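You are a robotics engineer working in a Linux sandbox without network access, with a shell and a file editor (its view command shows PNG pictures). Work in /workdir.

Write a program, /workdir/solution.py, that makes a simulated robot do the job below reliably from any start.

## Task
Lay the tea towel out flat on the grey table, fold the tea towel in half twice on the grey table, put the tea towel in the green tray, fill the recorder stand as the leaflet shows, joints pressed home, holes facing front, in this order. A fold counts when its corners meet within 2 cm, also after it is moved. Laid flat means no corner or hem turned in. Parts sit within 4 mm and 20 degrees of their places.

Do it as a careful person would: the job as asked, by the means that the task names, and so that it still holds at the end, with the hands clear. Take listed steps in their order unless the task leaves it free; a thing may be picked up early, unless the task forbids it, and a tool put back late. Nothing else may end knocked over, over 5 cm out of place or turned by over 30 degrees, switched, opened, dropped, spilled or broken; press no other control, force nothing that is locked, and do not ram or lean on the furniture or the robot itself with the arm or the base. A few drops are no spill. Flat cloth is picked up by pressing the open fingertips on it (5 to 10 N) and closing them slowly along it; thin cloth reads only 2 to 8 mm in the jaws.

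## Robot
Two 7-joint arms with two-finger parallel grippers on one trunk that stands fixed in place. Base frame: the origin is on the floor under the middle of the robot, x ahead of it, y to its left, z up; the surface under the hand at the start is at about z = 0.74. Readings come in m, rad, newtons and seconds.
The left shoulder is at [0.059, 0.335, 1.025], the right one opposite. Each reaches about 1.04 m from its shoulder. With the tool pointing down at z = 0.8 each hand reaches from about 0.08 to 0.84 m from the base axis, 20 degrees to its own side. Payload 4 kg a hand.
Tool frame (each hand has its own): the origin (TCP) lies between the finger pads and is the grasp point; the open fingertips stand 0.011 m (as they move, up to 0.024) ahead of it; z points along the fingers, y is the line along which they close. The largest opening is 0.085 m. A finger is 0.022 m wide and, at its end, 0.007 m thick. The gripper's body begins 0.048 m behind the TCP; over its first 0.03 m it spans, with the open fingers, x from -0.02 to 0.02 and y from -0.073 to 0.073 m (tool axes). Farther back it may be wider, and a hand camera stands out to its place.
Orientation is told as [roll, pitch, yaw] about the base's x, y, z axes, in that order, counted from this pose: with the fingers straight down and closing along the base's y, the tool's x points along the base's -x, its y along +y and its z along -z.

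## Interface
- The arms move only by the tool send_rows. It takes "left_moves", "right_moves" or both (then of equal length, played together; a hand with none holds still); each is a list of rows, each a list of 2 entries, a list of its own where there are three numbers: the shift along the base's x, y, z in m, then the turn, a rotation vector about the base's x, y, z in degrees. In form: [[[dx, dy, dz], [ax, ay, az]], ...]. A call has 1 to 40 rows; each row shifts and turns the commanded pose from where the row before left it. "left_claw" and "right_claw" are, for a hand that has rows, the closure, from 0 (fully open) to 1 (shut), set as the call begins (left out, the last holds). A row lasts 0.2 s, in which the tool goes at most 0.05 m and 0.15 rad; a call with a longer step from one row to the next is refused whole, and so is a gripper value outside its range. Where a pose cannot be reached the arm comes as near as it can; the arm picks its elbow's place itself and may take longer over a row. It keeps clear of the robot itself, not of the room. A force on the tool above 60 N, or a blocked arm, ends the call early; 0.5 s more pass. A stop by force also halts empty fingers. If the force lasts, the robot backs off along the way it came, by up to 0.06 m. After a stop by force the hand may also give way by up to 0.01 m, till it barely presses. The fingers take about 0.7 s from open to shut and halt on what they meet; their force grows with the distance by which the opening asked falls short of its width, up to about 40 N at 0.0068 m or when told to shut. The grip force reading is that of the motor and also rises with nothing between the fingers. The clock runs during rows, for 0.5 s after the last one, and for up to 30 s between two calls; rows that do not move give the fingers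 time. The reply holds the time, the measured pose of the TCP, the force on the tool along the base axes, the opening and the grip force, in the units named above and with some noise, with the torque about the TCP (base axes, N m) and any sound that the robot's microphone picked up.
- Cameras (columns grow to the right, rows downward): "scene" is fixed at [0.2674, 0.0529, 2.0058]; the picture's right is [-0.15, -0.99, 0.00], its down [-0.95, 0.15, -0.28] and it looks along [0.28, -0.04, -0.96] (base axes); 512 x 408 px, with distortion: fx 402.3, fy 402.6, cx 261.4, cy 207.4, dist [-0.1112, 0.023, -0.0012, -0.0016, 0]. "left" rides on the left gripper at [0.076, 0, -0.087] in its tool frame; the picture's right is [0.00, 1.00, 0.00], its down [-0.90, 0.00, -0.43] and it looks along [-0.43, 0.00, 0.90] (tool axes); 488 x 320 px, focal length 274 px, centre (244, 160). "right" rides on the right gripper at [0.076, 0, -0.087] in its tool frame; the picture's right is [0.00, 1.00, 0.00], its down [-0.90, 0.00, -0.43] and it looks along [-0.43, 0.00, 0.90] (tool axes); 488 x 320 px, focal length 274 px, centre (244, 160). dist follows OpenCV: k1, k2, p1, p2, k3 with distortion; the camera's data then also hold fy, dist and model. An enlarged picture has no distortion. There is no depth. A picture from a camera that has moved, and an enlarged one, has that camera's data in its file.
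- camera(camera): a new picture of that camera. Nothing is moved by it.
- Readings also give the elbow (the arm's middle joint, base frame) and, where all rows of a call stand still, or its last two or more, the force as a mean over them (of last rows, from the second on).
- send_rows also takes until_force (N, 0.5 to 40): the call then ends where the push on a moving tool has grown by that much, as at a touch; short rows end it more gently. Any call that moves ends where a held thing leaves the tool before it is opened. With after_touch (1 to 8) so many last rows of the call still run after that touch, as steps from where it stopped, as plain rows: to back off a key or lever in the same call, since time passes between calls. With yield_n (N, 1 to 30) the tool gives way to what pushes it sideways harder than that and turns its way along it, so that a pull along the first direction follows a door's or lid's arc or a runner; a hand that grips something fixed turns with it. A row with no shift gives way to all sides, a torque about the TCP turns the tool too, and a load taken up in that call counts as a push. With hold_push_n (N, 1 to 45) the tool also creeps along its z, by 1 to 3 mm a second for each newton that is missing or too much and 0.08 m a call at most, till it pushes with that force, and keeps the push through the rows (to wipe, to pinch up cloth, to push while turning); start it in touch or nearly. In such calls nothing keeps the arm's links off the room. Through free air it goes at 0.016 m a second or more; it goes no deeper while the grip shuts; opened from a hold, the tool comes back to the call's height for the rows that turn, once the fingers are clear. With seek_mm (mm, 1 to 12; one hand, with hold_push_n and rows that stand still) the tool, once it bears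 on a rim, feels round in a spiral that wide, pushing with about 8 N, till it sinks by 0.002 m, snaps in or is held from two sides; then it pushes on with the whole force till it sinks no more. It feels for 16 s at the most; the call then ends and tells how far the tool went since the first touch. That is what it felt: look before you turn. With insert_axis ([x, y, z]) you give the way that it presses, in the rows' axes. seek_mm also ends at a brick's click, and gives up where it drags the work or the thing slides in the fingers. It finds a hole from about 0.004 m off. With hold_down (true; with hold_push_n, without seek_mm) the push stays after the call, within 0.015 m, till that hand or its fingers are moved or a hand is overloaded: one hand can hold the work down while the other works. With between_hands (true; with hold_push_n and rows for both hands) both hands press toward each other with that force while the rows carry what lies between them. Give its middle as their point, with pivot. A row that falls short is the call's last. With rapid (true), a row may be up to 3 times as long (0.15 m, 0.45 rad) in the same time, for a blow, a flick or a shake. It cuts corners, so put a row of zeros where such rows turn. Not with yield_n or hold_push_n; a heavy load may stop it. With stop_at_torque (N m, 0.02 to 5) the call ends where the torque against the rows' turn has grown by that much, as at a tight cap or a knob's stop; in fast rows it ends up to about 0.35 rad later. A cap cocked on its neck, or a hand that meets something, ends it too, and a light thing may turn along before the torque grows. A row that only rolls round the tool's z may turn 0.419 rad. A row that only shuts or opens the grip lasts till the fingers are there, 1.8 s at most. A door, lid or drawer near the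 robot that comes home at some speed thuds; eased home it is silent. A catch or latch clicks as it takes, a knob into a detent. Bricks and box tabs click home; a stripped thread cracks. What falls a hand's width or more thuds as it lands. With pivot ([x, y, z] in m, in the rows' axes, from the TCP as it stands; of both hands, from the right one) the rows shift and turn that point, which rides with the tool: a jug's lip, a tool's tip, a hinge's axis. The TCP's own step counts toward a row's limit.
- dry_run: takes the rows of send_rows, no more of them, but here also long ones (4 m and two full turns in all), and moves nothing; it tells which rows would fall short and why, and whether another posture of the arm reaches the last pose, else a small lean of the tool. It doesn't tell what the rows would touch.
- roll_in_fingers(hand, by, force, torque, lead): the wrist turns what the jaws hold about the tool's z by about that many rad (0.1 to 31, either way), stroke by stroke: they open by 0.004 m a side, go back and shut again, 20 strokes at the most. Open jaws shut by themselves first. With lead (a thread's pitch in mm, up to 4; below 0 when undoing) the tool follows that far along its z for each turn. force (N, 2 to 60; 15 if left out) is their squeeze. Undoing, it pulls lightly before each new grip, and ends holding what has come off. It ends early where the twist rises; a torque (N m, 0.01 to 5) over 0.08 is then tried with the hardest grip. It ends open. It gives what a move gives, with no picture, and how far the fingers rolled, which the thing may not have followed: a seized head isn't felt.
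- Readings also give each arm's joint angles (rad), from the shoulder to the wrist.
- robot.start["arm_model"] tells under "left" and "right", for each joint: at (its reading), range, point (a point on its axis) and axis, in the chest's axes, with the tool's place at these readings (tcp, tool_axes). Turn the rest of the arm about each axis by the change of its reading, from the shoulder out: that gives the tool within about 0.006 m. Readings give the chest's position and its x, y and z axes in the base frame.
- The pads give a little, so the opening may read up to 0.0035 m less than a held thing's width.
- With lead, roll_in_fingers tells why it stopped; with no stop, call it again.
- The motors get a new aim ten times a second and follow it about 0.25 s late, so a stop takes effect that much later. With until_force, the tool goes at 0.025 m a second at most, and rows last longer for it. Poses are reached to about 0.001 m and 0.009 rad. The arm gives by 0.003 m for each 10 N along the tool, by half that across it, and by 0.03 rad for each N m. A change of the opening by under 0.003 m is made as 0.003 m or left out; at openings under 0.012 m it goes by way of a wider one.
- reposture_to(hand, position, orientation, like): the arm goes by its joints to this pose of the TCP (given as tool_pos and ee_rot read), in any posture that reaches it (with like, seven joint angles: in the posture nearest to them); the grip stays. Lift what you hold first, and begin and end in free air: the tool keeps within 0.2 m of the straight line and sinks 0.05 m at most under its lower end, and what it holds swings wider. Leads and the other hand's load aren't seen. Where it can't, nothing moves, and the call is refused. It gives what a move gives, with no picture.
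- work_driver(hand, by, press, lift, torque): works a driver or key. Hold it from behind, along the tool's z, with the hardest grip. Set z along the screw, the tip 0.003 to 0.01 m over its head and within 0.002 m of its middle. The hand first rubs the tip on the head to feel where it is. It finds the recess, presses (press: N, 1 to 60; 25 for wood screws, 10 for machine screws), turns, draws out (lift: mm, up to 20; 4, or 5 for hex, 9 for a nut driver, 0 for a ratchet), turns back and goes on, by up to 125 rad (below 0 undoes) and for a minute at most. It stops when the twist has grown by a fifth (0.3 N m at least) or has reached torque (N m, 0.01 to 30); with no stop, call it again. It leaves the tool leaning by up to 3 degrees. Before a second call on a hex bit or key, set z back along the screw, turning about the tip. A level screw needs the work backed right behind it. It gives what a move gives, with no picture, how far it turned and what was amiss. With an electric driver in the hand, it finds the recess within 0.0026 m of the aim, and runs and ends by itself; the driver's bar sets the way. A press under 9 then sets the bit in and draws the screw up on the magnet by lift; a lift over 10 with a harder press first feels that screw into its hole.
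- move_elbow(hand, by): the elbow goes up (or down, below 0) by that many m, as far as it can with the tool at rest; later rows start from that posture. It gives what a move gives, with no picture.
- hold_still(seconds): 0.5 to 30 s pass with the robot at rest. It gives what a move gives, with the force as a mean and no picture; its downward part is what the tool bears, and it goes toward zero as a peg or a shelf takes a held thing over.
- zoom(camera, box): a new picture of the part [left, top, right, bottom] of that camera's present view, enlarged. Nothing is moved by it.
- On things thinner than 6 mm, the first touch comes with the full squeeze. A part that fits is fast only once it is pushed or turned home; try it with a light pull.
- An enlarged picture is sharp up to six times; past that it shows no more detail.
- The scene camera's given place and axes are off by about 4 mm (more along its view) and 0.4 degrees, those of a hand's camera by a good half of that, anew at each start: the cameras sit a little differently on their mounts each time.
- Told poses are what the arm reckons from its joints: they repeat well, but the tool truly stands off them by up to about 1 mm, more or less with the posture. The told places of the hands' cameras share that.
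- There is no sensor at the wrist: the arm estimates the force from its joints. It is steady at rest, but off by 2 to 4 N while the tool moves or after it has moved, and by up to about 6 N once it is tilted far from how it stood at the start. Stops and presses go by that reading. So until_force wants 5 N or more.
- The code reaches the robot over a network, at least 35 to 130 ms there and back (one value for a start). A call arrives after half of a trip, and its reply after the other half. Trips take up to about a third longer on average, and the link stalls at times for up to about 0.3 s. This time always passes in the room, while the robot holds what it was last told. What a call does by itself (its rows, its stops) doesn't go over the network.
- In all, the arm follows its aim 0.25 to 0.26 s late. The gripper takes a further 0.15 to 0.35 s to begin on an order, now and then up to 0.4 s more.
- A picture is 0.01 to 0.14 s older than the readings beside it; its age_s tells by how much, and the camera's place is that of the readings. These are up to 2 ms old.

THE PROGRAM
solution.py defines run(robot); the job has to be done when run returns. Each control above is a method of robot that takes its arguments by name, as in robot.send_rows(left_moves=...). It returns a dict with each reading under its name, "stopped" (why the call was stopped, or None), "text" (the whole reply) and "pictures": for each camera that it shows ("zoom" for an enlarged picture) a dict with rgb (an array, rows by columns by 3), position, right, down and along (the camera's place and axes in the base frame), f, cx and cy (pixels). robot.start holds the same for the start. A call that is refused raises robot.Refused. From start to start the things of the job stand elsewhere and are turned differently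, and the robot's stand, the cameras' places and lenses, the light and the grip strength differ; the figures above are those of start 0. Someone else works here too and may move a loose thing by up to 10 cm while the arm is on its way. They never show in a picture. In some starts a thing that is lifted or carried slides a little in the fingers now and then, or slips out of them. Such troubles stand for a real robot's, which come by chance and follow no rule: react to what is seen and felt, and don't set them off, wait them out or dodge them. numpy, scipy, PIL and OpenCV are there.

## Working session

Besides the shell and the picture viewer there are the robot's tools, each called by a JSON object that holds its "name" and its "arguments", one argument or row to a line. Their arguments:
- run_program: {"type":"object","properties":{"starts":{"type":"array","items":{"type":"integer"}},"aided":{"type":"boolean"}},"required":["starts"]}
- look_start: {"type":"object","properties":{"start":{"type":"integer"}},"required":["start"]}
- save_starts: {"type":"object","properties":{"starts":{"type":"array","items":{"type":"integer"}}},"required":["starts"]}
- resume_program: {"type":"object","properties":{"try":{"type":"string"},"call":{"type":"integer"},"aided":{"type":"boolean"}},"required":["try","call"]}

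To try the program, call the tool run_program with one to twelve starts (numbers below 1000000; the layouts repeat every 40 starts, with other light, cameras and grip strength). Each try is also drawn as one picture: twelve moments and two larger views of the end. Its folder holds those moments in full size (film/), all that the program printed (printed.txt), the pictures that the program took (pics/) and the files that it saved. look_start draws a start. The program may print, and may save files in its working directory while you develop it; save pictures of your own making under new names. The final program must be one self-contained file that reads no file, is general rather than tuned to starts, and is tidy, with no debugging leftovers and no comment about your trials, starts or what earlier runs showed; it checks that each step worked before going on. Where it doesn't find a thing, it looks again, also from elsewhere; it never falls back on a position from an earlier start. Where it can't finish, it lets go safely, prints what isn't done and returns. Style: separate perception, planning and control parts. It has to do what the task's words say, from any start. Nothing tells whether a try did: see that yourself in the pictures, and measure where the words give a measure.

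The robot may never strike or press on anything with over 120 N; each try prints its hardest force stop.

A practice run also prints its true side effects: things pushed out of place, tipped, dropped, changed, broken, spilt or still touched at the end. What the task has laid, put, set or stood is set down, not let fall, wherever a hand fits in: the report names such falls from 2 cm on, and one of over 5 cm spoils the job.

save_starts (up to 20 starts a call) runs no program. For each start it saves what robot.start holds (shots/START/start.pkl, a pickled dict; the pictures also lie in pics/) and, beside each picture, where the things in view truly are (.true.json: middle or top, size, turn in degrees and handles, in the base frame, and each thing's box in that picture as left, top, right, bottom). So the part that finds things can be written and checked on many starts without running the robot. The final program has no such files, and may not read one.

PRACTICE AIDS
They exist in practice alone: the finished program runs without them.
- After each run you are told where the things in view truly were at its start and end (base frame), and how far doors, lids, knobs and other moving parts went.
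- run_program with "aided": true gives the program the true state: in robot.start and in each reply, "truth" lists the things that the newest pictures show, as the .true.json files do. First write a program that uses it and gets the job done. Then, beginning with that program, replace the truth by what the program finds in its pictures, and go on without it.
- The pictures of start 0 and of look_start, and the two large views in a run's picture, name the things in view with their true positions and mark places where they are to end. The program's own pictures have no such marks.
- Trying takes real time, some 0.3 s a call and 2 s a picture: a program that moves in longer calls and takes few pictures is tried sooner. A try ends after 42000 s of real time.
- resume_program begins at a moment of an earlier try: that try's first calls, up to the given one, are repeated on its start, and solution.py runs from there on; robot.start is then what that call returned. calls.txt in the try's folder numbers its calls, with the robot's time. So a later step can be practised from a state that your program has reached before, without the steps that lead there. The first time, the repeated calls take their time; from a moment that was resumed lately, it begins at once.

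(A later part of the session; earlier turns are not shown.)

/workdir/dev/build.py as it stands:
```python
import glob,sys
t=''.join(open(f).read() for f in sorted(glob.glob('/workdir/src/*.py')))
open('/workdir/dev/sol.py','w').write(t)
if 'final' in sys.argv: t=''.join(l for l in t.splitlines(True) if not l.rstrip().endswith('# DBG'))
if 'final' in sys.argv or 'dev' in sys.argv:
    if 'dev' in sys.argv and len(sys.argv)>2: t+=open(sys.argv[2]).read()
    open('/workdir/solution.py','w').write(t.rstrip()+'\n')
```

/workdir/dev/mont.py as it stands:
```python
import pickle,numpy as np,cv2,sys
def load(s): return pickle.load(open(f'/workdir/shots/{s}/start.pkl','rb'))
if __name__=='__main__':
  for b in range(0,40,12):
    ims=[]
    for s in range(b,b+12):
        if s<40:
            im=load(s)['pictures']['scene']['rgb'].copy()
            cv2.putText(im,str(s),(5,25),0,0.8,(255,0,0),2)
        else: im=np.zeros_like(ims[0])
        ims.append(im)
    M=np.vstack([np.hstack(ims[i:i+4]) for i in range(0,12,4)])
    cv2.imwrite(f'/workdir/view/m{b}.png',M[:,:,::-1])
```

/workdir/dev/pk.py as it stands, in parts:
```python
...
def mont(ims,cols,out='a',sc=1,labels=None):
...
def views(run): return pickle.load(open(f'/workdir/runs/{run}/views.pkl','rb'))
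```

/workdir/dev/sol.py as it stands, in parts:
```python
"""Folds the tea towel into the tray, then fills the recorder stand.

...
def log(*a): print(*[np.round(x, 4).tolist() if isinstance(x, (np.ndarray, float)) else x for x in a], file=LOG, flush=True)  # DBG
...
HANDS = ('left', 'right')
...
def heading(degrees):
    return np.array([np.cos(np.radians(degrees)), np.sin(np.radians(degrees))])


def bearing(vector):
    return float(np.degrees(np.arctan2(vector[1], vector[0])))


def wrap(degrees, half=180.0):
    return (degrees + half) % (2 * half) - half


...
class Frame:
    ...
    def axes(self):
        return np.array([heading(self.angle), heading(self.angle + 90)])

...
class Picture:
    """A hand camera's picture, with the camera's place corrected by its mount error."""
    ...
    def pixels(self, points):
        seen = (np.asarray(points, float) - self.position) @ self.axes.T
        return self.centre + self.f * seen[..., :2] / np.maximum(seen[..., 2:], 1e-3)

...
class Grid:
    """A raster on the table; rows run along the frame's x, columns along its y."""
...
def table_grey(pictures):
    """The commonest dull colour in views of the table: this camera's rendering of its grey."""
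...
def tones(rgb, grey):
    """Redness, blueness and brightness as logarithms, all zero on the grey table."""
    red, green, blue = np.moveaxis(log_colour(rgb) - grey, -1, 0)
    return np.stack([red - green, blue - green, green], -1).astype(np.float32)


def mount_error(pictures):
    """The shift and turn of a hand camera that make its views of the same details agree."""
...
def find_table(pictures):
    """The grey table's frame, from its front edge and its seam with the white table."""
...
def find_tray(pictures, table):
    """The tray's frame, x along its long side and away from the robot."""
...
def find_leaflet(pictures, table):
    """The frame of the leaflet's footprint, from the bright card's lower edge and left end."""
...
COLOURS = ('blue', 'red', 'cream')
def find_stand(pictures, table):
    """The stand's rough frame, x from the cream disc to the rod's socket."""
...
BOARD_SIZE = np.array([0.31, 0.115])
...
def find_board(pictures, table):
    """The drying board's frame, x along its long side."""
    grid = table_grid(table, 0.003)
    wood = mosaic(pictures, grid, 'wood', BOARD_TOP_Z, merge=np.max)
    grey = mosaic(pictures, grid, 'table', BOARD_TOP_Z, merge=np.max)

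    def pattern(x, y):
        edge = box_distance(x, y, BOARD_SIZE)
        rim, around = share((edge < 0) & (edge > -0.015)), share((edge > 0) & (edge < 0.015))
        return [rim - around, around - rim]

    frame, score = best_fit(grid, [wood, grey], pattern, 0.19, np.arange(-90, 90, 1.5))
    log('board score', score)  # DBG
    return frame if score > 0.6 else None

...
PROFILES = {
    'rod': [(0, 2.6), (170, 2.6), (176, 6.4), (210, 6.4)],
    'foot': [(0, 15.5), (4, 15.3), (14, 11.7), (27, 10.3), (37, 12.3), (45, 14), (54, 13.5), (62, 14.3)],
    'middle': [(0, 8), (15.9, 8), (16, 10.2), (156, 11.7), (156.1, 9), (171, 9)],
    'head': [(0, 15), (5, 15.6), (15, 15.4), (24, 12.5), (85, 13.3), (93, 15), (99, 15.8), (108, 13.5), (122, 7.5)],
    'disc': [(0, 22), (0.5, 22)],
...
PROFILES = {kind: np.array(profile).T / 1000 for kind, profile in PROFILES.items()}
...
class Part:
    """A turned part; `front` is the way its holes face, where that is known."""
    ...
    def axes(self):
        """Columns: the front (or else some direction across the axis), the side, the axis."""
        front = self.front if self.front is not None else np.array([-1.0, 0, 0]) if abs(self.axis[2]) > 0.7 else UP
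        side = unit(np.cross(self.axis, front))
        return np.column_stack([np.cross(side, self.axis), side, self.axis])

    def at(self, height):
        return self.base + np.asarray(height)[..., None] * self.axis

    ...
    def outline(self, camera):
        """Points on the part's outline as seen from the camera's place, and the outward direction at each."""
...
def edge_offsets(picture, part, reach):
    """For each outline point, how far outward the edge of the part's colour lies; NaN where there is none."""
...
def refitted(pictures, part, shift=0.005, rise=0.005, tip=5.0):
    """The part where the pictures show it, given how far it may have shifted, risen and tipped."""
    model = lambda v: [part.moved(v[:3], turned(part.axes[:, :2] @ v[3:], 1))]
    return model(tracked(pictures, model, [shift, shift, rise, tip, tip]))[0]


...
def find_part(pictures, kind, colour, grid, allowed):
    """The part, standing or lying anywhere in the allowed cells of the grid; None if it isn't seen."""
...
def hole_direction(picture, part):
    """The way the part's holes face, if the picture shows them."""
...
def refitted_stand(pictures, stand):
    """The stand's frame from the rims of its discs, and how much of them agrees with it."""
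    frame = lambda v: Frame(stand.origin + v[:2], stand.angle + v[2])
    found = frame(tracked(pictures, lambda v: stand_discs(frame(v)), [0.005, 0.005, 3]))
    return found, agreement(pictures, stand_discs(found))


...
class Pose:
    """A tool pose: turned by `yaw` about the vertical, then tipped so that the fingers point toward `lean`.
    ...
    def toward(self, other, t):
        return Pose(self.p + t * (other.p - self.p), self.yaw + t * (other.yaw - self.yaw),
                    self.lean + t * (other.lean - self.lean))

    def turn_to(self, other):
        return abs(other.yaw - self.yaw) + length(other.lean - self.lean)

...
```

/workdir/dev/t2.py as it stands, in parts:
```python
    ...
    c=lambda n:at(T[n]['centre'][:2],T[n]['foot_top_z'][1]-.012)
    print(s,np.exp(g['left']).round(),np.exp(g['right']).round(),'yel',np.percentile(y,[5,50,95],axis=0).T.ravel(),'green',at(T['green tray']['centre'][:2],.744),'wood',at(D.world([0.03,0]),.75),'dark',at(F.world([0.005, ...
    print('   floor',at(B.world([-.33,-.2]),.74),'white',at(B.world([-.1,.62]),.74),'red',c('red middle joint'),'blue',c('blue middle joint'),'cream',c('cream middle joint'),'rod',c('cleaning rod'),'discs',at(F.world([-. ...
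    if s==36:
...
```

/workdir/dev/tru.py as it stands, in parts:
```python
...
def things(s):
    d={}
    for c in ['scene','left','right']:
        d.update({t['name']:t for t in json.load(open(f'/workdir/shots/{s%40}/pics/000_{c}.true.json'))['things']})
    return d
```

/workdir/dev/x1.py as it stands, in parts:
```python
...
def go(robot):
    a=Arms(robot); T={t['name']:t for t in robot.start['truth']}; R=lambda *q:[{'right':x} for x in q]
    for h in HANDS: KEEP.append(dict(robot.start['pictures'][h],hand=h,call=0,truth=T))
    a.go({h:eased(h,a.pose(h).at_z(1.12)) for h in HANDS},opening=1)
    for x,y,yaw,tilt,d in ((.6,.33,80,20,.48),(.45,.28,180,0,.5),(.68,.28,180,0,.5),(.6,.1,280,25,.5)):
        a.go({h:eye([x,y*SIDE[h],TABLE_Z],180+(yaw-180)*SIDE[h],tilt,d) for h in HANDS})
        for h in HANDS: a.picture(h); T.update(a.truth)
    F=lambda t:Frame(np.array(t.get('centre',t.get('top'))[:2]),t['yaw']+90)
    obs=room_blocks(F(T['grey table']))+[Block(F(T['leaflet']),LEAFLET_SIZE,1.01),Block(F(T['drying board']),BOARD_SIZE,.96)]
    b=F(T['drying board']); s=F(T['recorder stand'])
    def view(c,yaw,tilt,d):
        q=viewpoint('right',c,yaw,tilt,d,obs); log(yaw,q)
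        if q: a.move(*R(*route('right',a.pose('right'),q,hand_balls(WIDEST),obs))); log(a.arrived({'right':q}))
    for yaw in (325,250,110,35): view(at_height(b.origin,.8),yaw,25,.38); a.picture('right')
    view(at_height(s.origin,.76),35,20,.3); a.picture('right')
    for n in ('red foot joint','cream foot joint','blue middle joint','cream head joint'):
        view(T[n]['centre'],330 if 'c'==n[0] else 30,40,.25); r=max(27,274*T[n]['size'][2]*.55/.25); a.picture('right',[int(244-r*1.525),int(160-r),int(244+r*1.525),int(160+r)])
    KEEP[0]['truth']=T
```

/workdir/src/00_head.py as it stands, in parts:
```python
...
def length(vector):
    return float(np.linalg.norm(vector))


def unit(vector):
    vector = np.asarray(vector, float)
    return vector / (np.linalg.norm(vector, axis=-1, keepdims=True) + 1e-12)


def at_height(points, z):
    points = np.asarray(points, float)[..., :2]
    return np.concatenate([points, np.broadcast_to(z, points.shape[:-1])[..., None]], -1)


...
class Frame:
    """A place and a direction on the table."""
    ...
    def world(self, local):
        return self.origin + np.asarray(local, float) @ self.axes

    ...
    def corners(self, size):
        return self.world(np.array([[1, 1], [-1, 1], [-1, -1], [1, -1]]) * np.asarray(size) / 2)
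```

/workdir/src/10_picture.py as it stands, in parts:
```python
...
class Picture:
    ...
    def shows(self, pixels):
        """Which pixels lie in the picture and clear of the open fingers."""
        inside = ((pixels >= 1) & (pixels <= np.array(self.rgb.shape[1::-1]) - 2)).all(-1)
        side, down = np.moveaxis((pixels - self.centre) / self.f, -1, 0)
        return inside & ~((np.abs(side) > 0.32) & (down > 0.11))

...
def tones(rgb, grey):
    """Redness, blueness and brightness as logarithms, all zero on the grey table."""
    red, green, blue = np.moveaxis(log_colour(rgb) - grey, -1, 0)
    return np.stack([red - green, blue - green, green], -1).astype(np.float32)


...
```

```bash
cd /workdir
sed -i 's/a.go({h:eased(h,a.pose(h).at_z(1.12)) for h in HANDS},opening=1)/a.go({h:a.pose(h).at_z(1.1) for h in HANDS},opening=1)/' dev/x1.py
cat > dev/t4.py <<'E'
import sys; sys.path.insert(0,'/workdir/dev')
from sol import *; from pk import *
import sol
NAME=lambda k,c:'cleaning rod' if k=='rod' else f'{c} {k} joint'
ALL=[('rod','orange')]+[(k,c) for k in ('foot','middle','head') for c in COLOURS]
def overlay(P,parts,sc=1):
    im=cv2.resize(P.rgb,None,fx=sc,fy=sc)
    for p in parts:
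        if p is None: continue
        o=edge_offsets(P,p,.002)
        for u,e in zip(P.pixels(p.outline(P.position)[0]),o): cv2.circle(im,tuple(np.round((u+.5)*sc-.5).astype(int).clip(-9999,9999).tolist()),1,(0,255,0) if abs(e)<.0012 else (255,0,255),-1)
    return im
if __name__=='__main__':
  ims=[]
  for r in sys.argv[1:]:
    S=views(r); T=S[0]['truth']; print('==',r)
    g={h:table_grey([Picture(p) for p in S[:10] if p['hand']==h]) for h in HANDS}; t=time.time()
    m={h:mount_error([Picture(p) for p in S[:14] if p['hand']==h]) for h in HANDS}; t1=time.time()
    V=[Picture(p,m[p['hand']],g[p['hand']]) for p in S]; L=sol.log; sol.log=lambda *a:print(round(a[1],2),end=' ')
    W=V[4:8]; tb=find_table(W); tr=find_tray(W,tb); lf=find_leaflet(W,tb); st=find_stand(W,tb); bd=find_board(V[10:14],tb); sol.log=lambda *a:0
    st,ag=refitted_stand([V[14]],st); t2=time.time()
    for f,n in ((tb,'grey table'),(tr,'green tray'),(lf,'leaflet'),(st,'recorder stand'),(bd,'drying board')):
        x=T[n]; print(n.split()[-1],f and (np.round((f.origin-x.get('centre',x.get('top'))[:2])*1000,1).tolist(),round(wrap(f.angle-x['yaw']-90),1)),end=' ')
    print(round(ag,2))
    grid=Grid(bd,(.5,.36),.003); P=[]
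    for k,c in ALL:
        o=[]; sol.log=lambda *a:o.append(a)
        p=find_part(V[10:14],k,c,grid,1); P.append(p); x=T[NAME(k,c)]
        print('  ',c,k,p and (np.round((p.middle-x['centre'])*1000,1).tolist(),round(np.degrees(np.arccos(p.axis[2])),1)),x['tilt'],np.round(o[0][3],2),end=' ')
        if (c,k) in (z:=[('red','foot'),('cream','foot'),('blue','middle'),('cream','head')]) and p:
            v=V[15+z.index((c,k))]; p=refitted([v],p,.002,.001,1); f=hole_direction(v,p); print('holes',np.round(o[-1][1:],2),f is not None and round(wrap(bearing(f)-x['yaw']+90)),'off',round(wrap(x['yaw']-90-bearing(v.position-p.middle))),end='')
        print()
    print('times',round(t1-t),round(t2-t1),round(time.time()-t2)); sol.log=L
    ims+=[overlay(v,P) for v in V[10:13]]
  mont(ims,3)
E
python dev/build.py dev dev/x1.py; python dev/t4.py 028_start35 028_start5
```

```text
== 028_start35
mount [-0.4397, 1.8529, 0.5565, -0.2248, -0.1413, 0.2434] 140 92 345
mount [-2.108, -0.8506, -4.0868, 0.1322, -0.0787, 0.1301] 398 175 1672
2.68 1.53 1.39 table ([-9.2, 14.3], np.float64(0.0)) tray ([1.0, 1.0], np.float64(0.0)) leaflet ([-359.0, 65.7], 0.0) stand ([-0.0, -0.2], np.float64(-0.1)) board ([-1.5, 1.1], 1.0) 1.0
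   orange rod None 4 [0.24 0.16 0.11 0.06] 
   blue foot ([-0.7, 0.6, -0.4], np.float64(2.2)) 0 [0.53 0.52 0.16 0.15] 
   red foot ([-0.2, -0.2, -0.5], np.float64(1.4)) 0 [0.62 0.52 0.16 0.15] holes [  0.78 -60.  ] -1 off -59
   cream foot ([-1.8, 1.8, 0.3], np.float64(4.0)) 0 [0.35 0.28 0.14 0.14] holes [  0. -62.] False off -94
   blue middle ([-0.0, -0.6, -2.0], np.float64(1.0)) 0 [0.47 0.42 0.22 0.19] holes [  0.68 -56.  ] 2 off -59
   red middle ([0.4, -0.0, -1.4], np.float64(0.9)) 0 [0.65 0.51 0.22 0.18] 
   cream middle ([-0.8, 0.3, -0.7], np.float64(0.2)) 0 [0.69 0.57 0.13 0.07] 
   blue head ([0.4, 0.3, 1.0], np.float64(0.7)) 0 [0.53 0.37 0.32 0.19] 
   red head ([0.1, 0.2, 0.4], np.float64(0.3)) 0 [0.56 0.35 0.31 0.21] 
   cream head ([-0.1, 0.0, -0.1], np.float64(0.2)) 0 [0.44 0.19 0.06 0.05] holes [0.93 2.  ] 1 off 1
times 2 5 3
== 028_start5
mount [-1.5349, -1.5597, -3.862, 0.1095, -0.0681, 0.2171] 162 149 428
mount [-2.1648, 0.5115, -3.9432, 0.1591, 0.0243, -0.1024] 599 220 1792
2.48 1.6 1.39 table ([-13.0, 13.0], np.float64(0.0)) tray ([-0.3, 0.6], np.float64(-0.1)) leaflet ([25.6, 9.6], 2.0) stand ([-1.0, -0.4], np.float64(-0.5)) board ([-1.0, 0.5], 0.5) 0.67
   orange rod ([-0.7, -0.8, -1.3], np.float64(4.0)) 4 [0.41 0.27] 
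   blue foot ([-1.8, 0.1, 0.3], np.float64(2.9)) 0 [0.53 0.48 0.23 0.2 ] 
   red foot ([0.2, -0.2, 1.4], np.float64(0.7)) 0 [0.65 0.54 0.19 0.18] holes [  0.71 -36.  ] 0 off -36
   cream foot ([-2.7, 1.5, 2.6], np.float64(4.7)) 0 [0.33 0.28 0.19 0.15] holes [ 0.75 28.  ] 2 off 25
   blue middle ([1.2, -0.2, -1.2], np.float64(1.1)) 0 [0.51 0.46 0.26 0.2 ] holes [  0.4 -34. ] 2 off -36
   red middle ([-0.2, -0.5, -0.4], np.float64(0.9)) 0 [0.67 0.52 0.22 0.18] 
   cream middle ([-1.1, -0.3, 0.8], np.float64(0.3)) 0 [0.64 0.48 0.17 0.15] 
   blue head ([0.5, 0.5, 1.6], np.float64(1.1)) 0 [0.48 0.33 0.32 0.19] 
   red head ([-0.4, 0.1, 1.3], np.float64(0.2)) 0 [0.56 0.37 0.35 0.23] 
   cream head ([-1.1, 0.4, 2.0], np.float64(0.7)) 0 [0.45 0.24 0.23 0.19] holes [ 0.82 28.  ] 3 off 24
times 2 5 3
(640, 1464, 3)
```

View /workdir/view/a.png

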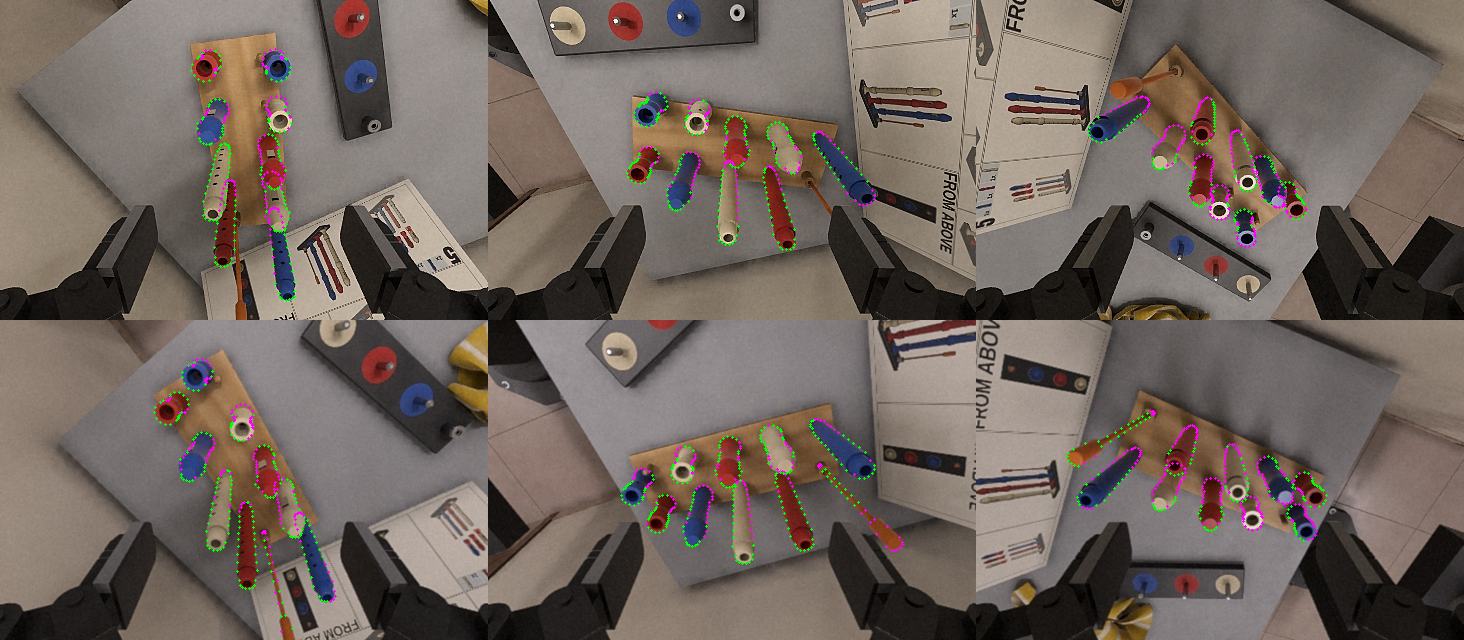

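{"name": "run_program", "arguments": {
  "starts": [62,76,79],
  "aided": true
}}

```text
start 62: the program ran to its end; ended at 69 s after 34 calls; force stops 0; side effects: none; picture: runs/029_start62/film.png
truly, at the start (base frame, m): tea towel middle [0.583, 0.112, 0.76], its own corners [[0.485, 0.049, 0.75], [0.53, 0.103, 0.741], [0.731, 0.066, 0.764], [0.542, 0.217, 0.742]], 27% lying open; grey table top [0.576, 0.053, 0.74], turned -91.0 degrees; towel tray top [0.57, 0.385, 0.744], turned -81.0 degrees; recorder stand middle [0.468, -0.073, 0.765], turned -73.0 degrees; cleaning rod middle [0.563, -0.347, 0.855], turned -94.0 degrees; cream foot joint middle [0.386, -0.254, 0.781], turned 56.0 degrees; red foot joint middle [0.304, -0.336, 0.781], turned -94.0 degrees; blue foot joint middle [0.309, -0.268, 0.781], turned -94.0 degrees; cream middle joint middle [0.432, -0.345, 0.835], turned -94.0 degrees; cream head joint middle [0.5, -0.281, 0.811], turned -94.0 degrees; red middle joint middle [0.496, -0.349, 0.835], turned -94.0 degrees; red head joint middle [0.436, -0.277, 0.811], turned -94.0 degrees; blue middle joint middle [0.564, -0.285, 0.835], turned -94.0 degrees; blue head joint middle [0.383, -0.362, 0.763], turned -50.0 degrees; drying board middle [0.434, -0.311, 0.759], turned -94.0 degrees; leaflet middle [0.77, -0.224, 0.873], turned -85.0 degrees
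truly, at the end (base frame, m): tea towel middle [0.583, 0.112, 0.76], its own corners [[0.485, 0.049, 0.75], [0.53, 0.103, 0.741], [0.731, 0.066, 0.764], [0.542, 0.217, 0.742]], 27% lying open; grey table top [0.576, 0.053, 0.74], turned -91.0 degrees; towel tray top [0.57, 0.385, 0.744], turned -81.0 degrees; recorder stand middle [0.468, -0.073, 0.765], turned -73.0 degrees; cleaning rod middle [0.563, -0.347, 0.855], turned -94.0 degrees; cream foot joint middle [0.386, -0.254, 0.781], turned 56.0 degrees; red foot joint middle [0.304, -0.336, 0.781], turned -94.0 degrees; blue foot joint middle [0.309, -0.268, 0.781], turned -94.0 degrees; cream middle joint middle [0.432, -0.345, 0.835], turned -94.0 degrees; cream head joint middle [0.5, -0.281, 0.811], turned -94.0 degrees; red middle joint middle [0.496, -0.349, 0.835], turned -94.0 degrees; red head joint middle [0.436, -0.277, 0.811], turned -94.0 degrees; blue middle joint middle [0.564, -0.285, 0.835], turned -94.0 degrees; blue head joint middle [0.383, -0.362, 0.763], turned -50.0 degrees; drying board middle [0.434, -0.311, 0.759], turned -94.0 degrees; green tray middle [0.57, 0.385, 0.755], turned -81.0 degrees

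start 76: the program crashed; ended at 44 s after 23 calls; force stops 0; side effects: none; picture: runs/029_start76/film.png
truly, at the start (base frame, m): tea towel middle [0.486, 0.074, 0.757], its own corners [[0.389, 0.022, 0.755], [0.453, 0.073, 0.741], [0.649, 0.028, 0.761], [0.46, 0.206, 0.741]], 30% lying open; grey table top [0.593, 0.044, 0.74], turned -87.0 degrees; towel tray top [0.473, 0.345, 0.744], turned -96.0 degrees; recorder stand middle [0.474, -0.141, 0.765], turned -117.0 degrees; cleaning rod middle [0.668, -0.444, 0.855], turned -99.0 degrees; cream foot joint middle [0.485, -0.354, 0.781], turned -98.0 degrees; red foot joint middle [0.431, -0.485, 0.754], turned 161.0 degrees; blue foot joint middle [0.422, -0.345, 0.781], turned -98.0 degrees; cream middle joint middle [0.538, -0.431, 0.835], turned -98.0 degrees; cream head joint middle [0.611, -0.373, 0.811], turned -98.0 degrees; red middle joint middle [0.601, -0.44, 0.835], turned -98.0 degrees; red head joint middle [0.548, -0.364, 0.811], turned -98.0 degrees; blue middle joint middle [0.675, -0.383, 0.835], turned -98.0 degrees; blue head joint middle [0.475, -0.422, 0.811], turned -98.0 degrees; drying board middle [0.543, -0.397, 0.759], turned -98.0 degrees; leaflet middle [0.825, -0.277, 0.873], turned -88.0 degrees
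truly, at the end (base frame, m): tea towel middle [0.486, 0.074, 0.757], its own corners [[0.389, 0.022, 0.755], [0.453, 0.073, 0.741], [0.649, 0.028, 0.761], [0.46, 0.206, 0.741]], 30% lying open; grey table top [0.593, 0.044, 0.74], turned -87.0 degrees; towel tray top [0.473, 0.345, 0.744], turned -96.0 degrees; recorder stand middle [0.474, -0.141, 0.765], turned -117.0 degrees; cleaning rod middle [0.668, -0.444, 0.855], turned -99.0 degrees; cream foot joint middle [0.485, -0.354, 0.781], turned -98.0 degrees; red foot joint middle [0.431, -0.485, 0.754], turned 161.0 degrees; blue foot joint middle [0.422, -0.345, 0.781], turned -98.0 degrees; cream middle joint middle [0.538, -0.431, 0.835], turned -98.0 degrees; cream head joint middle [0.611, -0.373, 0.811], turned -98.0 degrees; red middle joint middle [0.601, -0.44, 0.835], turned -98.0 degrees; red head joint middle [0.548, -0.364, 0.811], turned -98.0 degrees; blue middle joint middle [0.675, -0.383, 0.835], turned -98.0 degrees; blue head joint middle [0.475, -0.422, 0.811], turned -98.0 degrees; drying board middle [0.543, -0.397, 0.759], turned -98.0 degrees; green tray middle [0.473, 0.345, 0.755], turned -96.0 degrees
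Traceback (most recent call last):
  File "solution.py", line 924, in run
    try: go(robot)
         ~~^^^^^^^
  File "solution.py", line 942, in go
    view(T[n]['centre'],330 if 'c'==n[0] else 30,40,.25); r=max(27,274*T[n]['size'][2]*.55/.25); a.picture('right',[int(244-r*1.525),int(160-r),int(244+r*1.525),int(160+r)])
    ~~~~^^^^^^^^^^^^^^^^^^^^^^^^^^^^^^^^^^^^^^^^^^^^^^^^
  File "solution.py", line 938, in view
    if q: a.move(*R(*route('right',a.pose('right'),q,hand_balls(WIDEST),obs))); log(a.arrived({'right':q}))
                  ~^^^^^^^^^^^^^^^^^^^^^^^^^^^^^^^^^^^^^^^^^^^^^^^^^^^^^^^^^^
TypeError: <run_path>.go.<locals>.<lambda>() argument after * must be an iterable, not NoneType

start 79: the program ran to its end; ended at 71 s after 34 calls; force stops 0; side effects: none; picture: runs/029_start79/film.png
truly, at the start (base frame, m): tea towel middle [0.641, 0.069, 0.759], its own corners [[0.533, 0.03, 0.747], [0.609, 0.078, 0.741], [0.795, 0.03, 0.741], [0.612, 0.181, 0.741]], 27% lying open; grey table top [0.662, 0.056, 0.74], turned -87.0 degrees; towel tray top [0.603, 0.361, 0.744], turned -100.0 degrees; recorder stand middle [0.57, -0.14, 0.765], turned -62.0 degrees; cleaning rod middle [0.743, -0.367, 0.855], turned -89.0 degrees; cream foot joint middle [0.531, -0.32, 0.781], turned 139.0 degrees; red foot joint middle [0.485, -0.377, 0.781], turned -89.0 degrees; blue foot joint middle [0.484, -0.309, 0.781], turned -89.0 degrees; cream middle joint middle [0.613, -0.375, 0.835], turned -89.0 degrees; cream head joint middle [0.676, -0.306, 0.811], turned -89.0 degrees; red middle joint middle [0.677, -0.374, 0.835], turned -89.0 degrees; red head joint middle [0.586, -0.309, 0.764], turned 153.0 degrees; blue middle joint middle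 [0.74, -0.305, 0.835], turned -89.0 degrees; blue head joint middle [0.549, -0.376, 0.811], turned -89.0 degrees; drying board middle [0.612, -0.341, 0.759], turned -89.0 degrees
truly, at the end (base frame, m): tea towel middle [0.641, 0.069, 0.759], its own corners [[0.533, 0.03, 0.747], [0.609, 0.078, 0.741], [0.795, 0.03, 0.741], [0.612, 0.181, 0.741]], 27% lying open; grey table top [0.662, 0.056, 0.74], turned -87.0 degrees; towel tray top [0.603, 0.361, 0.744], turned -100.0 degrees; recorder stand middle [0.57, -0.14, 0.765], turned -62.0 degrees; cleaning rod middle [0.743, -0.367, 0.855], turned -89.0 degrees; cream foot joint middle [0.531, -0.32, 0.781], turned 139.0 degrees; red foot joint middle [0.485, -0.377, 0.781], turned -89.0 degrees; blue foot joint middle [0.484, -0.309, 0.781], turned -89.0 degrees; cream middle joint middle [0.613, -0.375, 0.835], turned -89.0 degrees; cream head joint middle [0.676, -0.306, 0.811], turned -89.0 degrees; red middle joint middle [0.677, -0.374, 0.835], turned -89.0 degrees; red head joint middle [0.586, -0.309, 0.764], turned 153.0 degrees; blue middle joint middle [0.74, -0.305, 0.835], turned -89.0 degrees; blue head joint middle [0.549, -0.376, 0.811], turned -89.0 degrees; drying board middle [0.612, -0.341, 0.759], turned -89.0 degrees; leaflet middle [0.896, -0.278, 0.873], turned -87.0 degrees
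```

```bash
cd /workdir && grep -h "False\|leant\|None" runs/029*/log.txt | head; cat > dev/t5.py <<'E'
import sys; sys.path.insert(0,'/workdir/dev')
from t4 import *
import glob
sol.log=lambda *a:0
C={k:[] for k in ('cream','red','blue','orange','wood','other')}
for r in [f.split('/')[-2] for f in sorted(glob.glob('/workdir/runs/02[89]*/views.pkl'))]:
    S=views(r)
    if len(S)<19: continue
    T=S[0]['truth']; h='right'; g=table_grey([Picture(p) for p in S[:10] if p['hand']==h]); m=mount_error([Picture(p) for p in S[:14] if p['hand']==h])
    print(r,np.exp(g).round())
    parts=[Part(k,c,at_height(T[NAME(k,c)]['centre'],.75)) for k,c in ALL[1:] if T[NAME(k,c)]['tilt']<5]
    bd=Frame(np.array(T['drying board']['centre'][:2]),T['drying board']['yaw']+90); b=at_height(bd.world([.128,-.034]),.76); ax=unit(np.array(T['cleaning rod']['centre'])-b); parts.append(Part('rod','orange',b-.01*ax,ax))
    for d in S[10:14]+S[15:]:
        P=Picture(d,m,g); lab=np.zeros(P.rgb.shape[:2],'u1'); poly=lambda X,v:cv2.fillConvexPoly(lab,cv2.convexHull(np.round(P.pixels(X)*16).astype('i4')),v,8,4)
        poly(at_height(bd.corners(BOARD_SIZE),.75),5)
        ring=np.array([[np.cos(a),np.sin(a),0] for a in np.linspace(0,6.28,24)])
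        for p in sorted(parts,key=lambda p:-length((p.base-P.position)[:2])):
            H,R=PROFILES[p.kind]
            for i in range(len(H)-1): poly(np.vstack([p.at(H[i])+R[i]*ring,p.at(H[i+1])+R[i+1]*ring]),1+list(C).index(p.colour))
        ok=P.shows(np.stack(np.meshgrid(np.arange(lab.shape[1]),np.arange(lab.shape[0])),-1)); k=int(2*P.f/274)//2*2+1
        for i,c in enumerate(C):
            if c in('wood','other') and len(parts)<10: continue
            x=P.tones[(cv2.erode((lab==(i+1)%6).astype('u1'),np.ones((k,k)))>0)&ok]; C[c].append(x[np.random.permutation(len(x))[:400]])
C={c:np.concatenate(v) for c,v in C.items()}; pickle.dump(C,open('/tmp/C.pkl','wb'))
col=dict(other=(120,120,120),wood=(120,70,20),red=(255,0,0),blue=(0,0,255),orange=(255,150,0),cream=(0,200,0)); ims=[]
for i,j,xr,yr in ((0,1,(-.8,1.6),(-1.2,1)),(0,1,(-.1,.5),(-.7,.1)),(1,2,(-.8,.1),(-1.6,.8))):
    im=np.full((500,500,3),255,'u1'); X=lambda v:((v-xr[0])/(xr[1]-xr[0])*499).astype(int).clip(0,499); Y=lambda v:((yr[1]-v)/(yr[1]-yr[0])*499).astype(int).clip(0,499)
    for c in col: im[Y(C[c][:,j]),X(C[c][:,i])]=col[c]
    for v in np.arange(-2,2,.2 if xr[1]>1 else .1): cv2.putText(im,f'|{v:.1f}',(int(X(v)),495),0,.35,(0,0,0)); cv2.putText(im,f'_{v:.1f}',(0,int(Y(v))),0,.35,(0,0,0))
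    ims.append(im)
mont(ims,3)
E
python dev/t5.py
```

```text
   #14 t23 r<[0.3619, -0.2604, 1.0569] y325 l0@-147> F[-0.7, 0.5, -1.1] g0.0851 e[0.15, -0.49, 1.4]   the right upper arm leant on something, up to 16 N
   #16 t26 r<[0.4636, -0.2319, 1.0571] y250 l1@57> F[0.1, -0.5, -0.6] g0.0851 e[0.21, -0.41, 1.41]   the right upper arm leant on something, up to 23 N
028_start35 [150. 144. 140.]
028_start5 [144. 138. 139.]
029_start62 [178. 183. 185.]
029_start79 [143. 136. 130.]
(500, 1500, 3)
```

View /workdir/view/a.png

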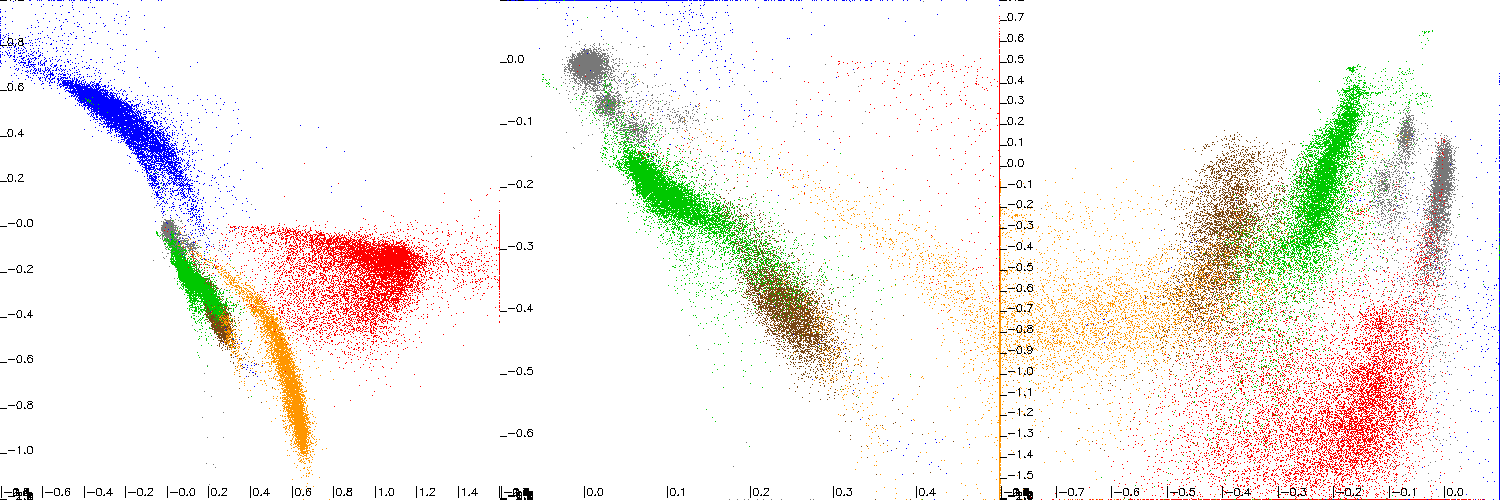

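```bash
cd /workdir && for r in 029_start62 029_start76; do grep -h '#' runs/$r/log.txt | sed -e 's/.*r<\(.*\)> F.* e\[/\1 e[/' | cut -c1-110; done; tail -2 runs/029_start76/log.txt; python - <<'E'
import sys; sys.path.insert(0,'/workdir/dev')
from mont import load; from tru import things; import numpy as np
print([(s,np.round(load(s)['right_elbow'][1],2).item(),np.round(things(s).get('grey table',{'top':[0,0]})['top'][1]-.59,2).item()) for s in (0,4,6,11,22,25,33,37,19,35)])
print(load(0)['arm_model']['right'])
E
```

```text
[0.4805, -0.2537, 1.1002] y360 l0@0 e[0.24, -0.46, 1.38]  
[0.5837, -0.235, 1.0968] y280 l6@102 e[0.31, -0.4, 1.36]  
[0.4184, -0.2794, 1.1289] y180 l25@-0 e[-0.03, -0.27, 1.43]  
[0.6485, -0.2813, 1.13] y180 l25@-0 e[0.22, -0.39, 1.41]  
[0.5769, -0.2322, 1.1044] y80 l1@-88 e[0.28, -0.33, 1.38]  
[0.3619, -0.2604, 1.0569] y325 l0@-147 e[0.15, -0.49, 1.4]   the right upper arm leant on something, up to 16 
[0.4636, -0.2319, 1.0571] y250 l1@57 e[0.21, -0.41, 1.41]   the right upper arm leant on something, up to 23 N
[0.4629, -0.3912, 1.0569] y110 l0@-70 e[0.16, -0.39, 1.43]  
[0.3647, -0.3606, 1.0561] y35 l1@-133 e[0.06, -0.34, 1.45]  
[0.4482, -0.102, 0.9481] y55 l6@-127 e[0.26, -0.27, 1.39]  
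[0.2325, -0.3768, 0.9861] y30 l5@29 e[-0.06, -0.31, 1.43]  
[0.2637, -0.1857, 0.9987] y323 l14@-29 e[0.04, -0.38, 1.44]  
[0.2647, -0.1809, 0.9992] y330 l14@-30 e[0.04, -0.38, 1.44]  
[0.4595, -0.3412, 1.0226] y37 l14@28 e[0.11, -0.32, 1.44]  
[0.4649, -0.3457, 1.0228] y30 l14@30 e[0.12, -0.32, 1.44]  
[0.414, -0.2318, 1.0229] y323 l9@-28 e[0.1, -0.32, 1.44]  
[0.4125, -0.229, 1.0076] y330 l10@-31 e[0.11, -0.32, 1.44]  
[0.5039, -0.3734, 1.1003] y0 l0@-45 e[0.24, -0.2, 1.38]  
[0.5829, -0.2331, 1.0968] y280 l6@102 e[0.28, -0.29, 1.38]  
[0.4182, -0.2796, 1.1282] y180 l26@-1 e[-0.01, -0.37, 1.44]  
[0.6474, -0.2801, 1.1291] y180 l25@0 e[0.2, -0.29, 1.42]  
[0.579, -0.2334, 1.1053] y80 l1@-113 e[0.27, -0.23, 1.38]  
[0.4726, -0.349, 1.0567] y325 l0@161 e[0.17, -0.35, 1.43]  
[0.5725, -0.3166, 1.0561] y250 l1@83 e[0.26, -0.32, 1.4]  
[0.5483, -0.4123, 1.0704] y110 l15@-71 e[0.22, -0.26, 1.41]  
[0.4924, -0.4329, 1.0629] y35 l6@-147 e[0.25, -0.25, 1.39]  
[0.449, -0.1652, 0.9484] y45 l6@-134 e[0.18, -0.15, 1.38]  
True
30 <[0.2401, -0.4513, 1.0335] y-10 l14@-10>
[(0, -0.44, -0.57), (4, -0.44, -0.5), (6, -0.43, -0.49), (11, -0.43, -0.5), (22, -0.45, -0.54), (25, -0.38, -0.48), (33, -0.35, -0.46), (37, -0.44, -0.52), (19, -0.23, -0.7), (35, -0.33, -0.72)]
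{'at': [-0.64193, 0.43302, -1.07512, 1.61111, 0.38816, 1.33378, 2.65307], 'range': [[-3.05433, 3.05433], [-2.19911, 2.19911], [-3.05433, 3.05433], [0.03491, 2.53073], [-3.05433, 3.05433], [-2.04204, 2.04204], [-3.05433, 3.05433]], 'point': [[0.06, -0.33, -0.1284], [0.0568, -0.3343, 0.0], [0.1237, -0.3923, 0.191], [0.1921, -0.4396, 0.3843], [0.3687, -0.3391, 0.3374], [0.4596, -0.2907, 0.3124], [0.4592, -0.2904, 0.145]], 'axis': [[0.0, 0.0, 1.0], [0.5987, 0.801, 0.0], [-0.3361, 0.2512, -0.9077], [-0.3548, 0.859, 0.3691], [-0.8582, -0.4558, 0.236], [-0.4688, 0.8833, 0.0013], [0.0017, -0.0006, 1.0]], 'slides': [False, False, False, False, False, False, False], 'tcp': [0.4589, -0.2904, 0.0029], 'tool_axes': [[-1.0, 0.0006, 0.0017], [0.0006, 1.0, 0.0006], [-0.0017, 0.0006, -1.0]]}
```

```bash
cd /workdir && cat > /tmp/e.py <<'E'
import sys,re; sys.path.insert(0,'/workdir/dev')
from sol import *; from mont import load; from kin import Kin
def data(r,s):
    st=load(s); K=Kin(st,'right'); W=[]
    for l in open(f'/workdir/runs/{r}/log.txt'):
        m=re.search(r'r<(\[.*?\]) y(\S+) l(\S+)@(\S+)> .*e(\[.*?\])',l)
        if m: W.append((Pose(eval(m[1]),float(m[2]),float(m[3])*heading(float(m[4]))),eval(m[5])))
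    return st,K,W
def sim(st,K,W,wr,gain,home):
    q=np.array(st['right_joint angles'],float); q0=q.copy(); at=Pose(st['right_tool_pos'],W[0][0].yaw); out=[]
    for g,e in W:
        n=int(max(length(g.p-at.p)/.045,at.turn_to(g)/8)+1)*2
        for t in list(np.linspace(0,1,n+1)[1:])+[1]*5:
            x=at.toward(g,t)
            for _ in range(2):
                p,R,P,A=K.fk(q); J=np.vstack([np.cross(A,p-P).T,A.T]); err=np.r_[x.p-p,Rotation.from_matrix(x.axes@R.T).as_rotvec()]
                Ji=np.linalg.pinv(J); d=(q0 if home else K.lim.mean(1))-q
                q=q+Ji@err+gain*(d-Ji@J@d)
        at=g; out.append(K.fk(q)[2][3][1])
    return np.array(out)
for r,s in (('028_start35',35),('028_start5',5)):
    st,K,W=data(r,s); W=W[:9]; print('true',[e[1] for _,e in W])
    for gain,home in ((0,0),(.01,0),(.01,1),(.1,1)): print(gain,home,sim(st,K,W,1,gain,home).round(2))
E
python /tmp/e.py
```

```text
true [-0.35, -0.34, -0.33, -0.34, -0.28, -0.45, -0.4, -0.41, -0.37]
0 0 [-0.35 -0.34 -0.33 -0.34 -0.28 -0.46 -0.41 -0.41 -0.38]
0.01 0 [-0.35 -0.35 -0.33 -0.33 -0.27 -0.43 -0.38 -0.39 -0.36]
0.01 1 [-0.35 -0.34 -0.35 -0.31 -0.25 -0.42 -0.38 -0.38 -0.34]
0.1 1 [-0.35 -0.34 -0.39 -0.31 -0.25 -0.43 -0.37 -0.38 -0.35]
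true [-0.34, -0.34, -0.33, -0.33, -0.28, -0.44, -0.39, -0.39, -0.36]
0 0 [-0.34 -0.34 -0.33 -0.33 -0.28 -0.45 -0.39 -0.39 -0.36]
0.01 0 [-0.34 -0.35 -0.33 -0.33 -0.27 -0.42 -0.37 -0.38 -0.34]
0.01 1 [-0.34 -0.34 -0.35 -0.31 -0.25 -0.41 -0.37 -0.37 -0.32]
0.1 1 [-0.34 -0.34 -0.4  -0.3  -0.24 -0.42 -0.36 -0.36 -0.33]
```

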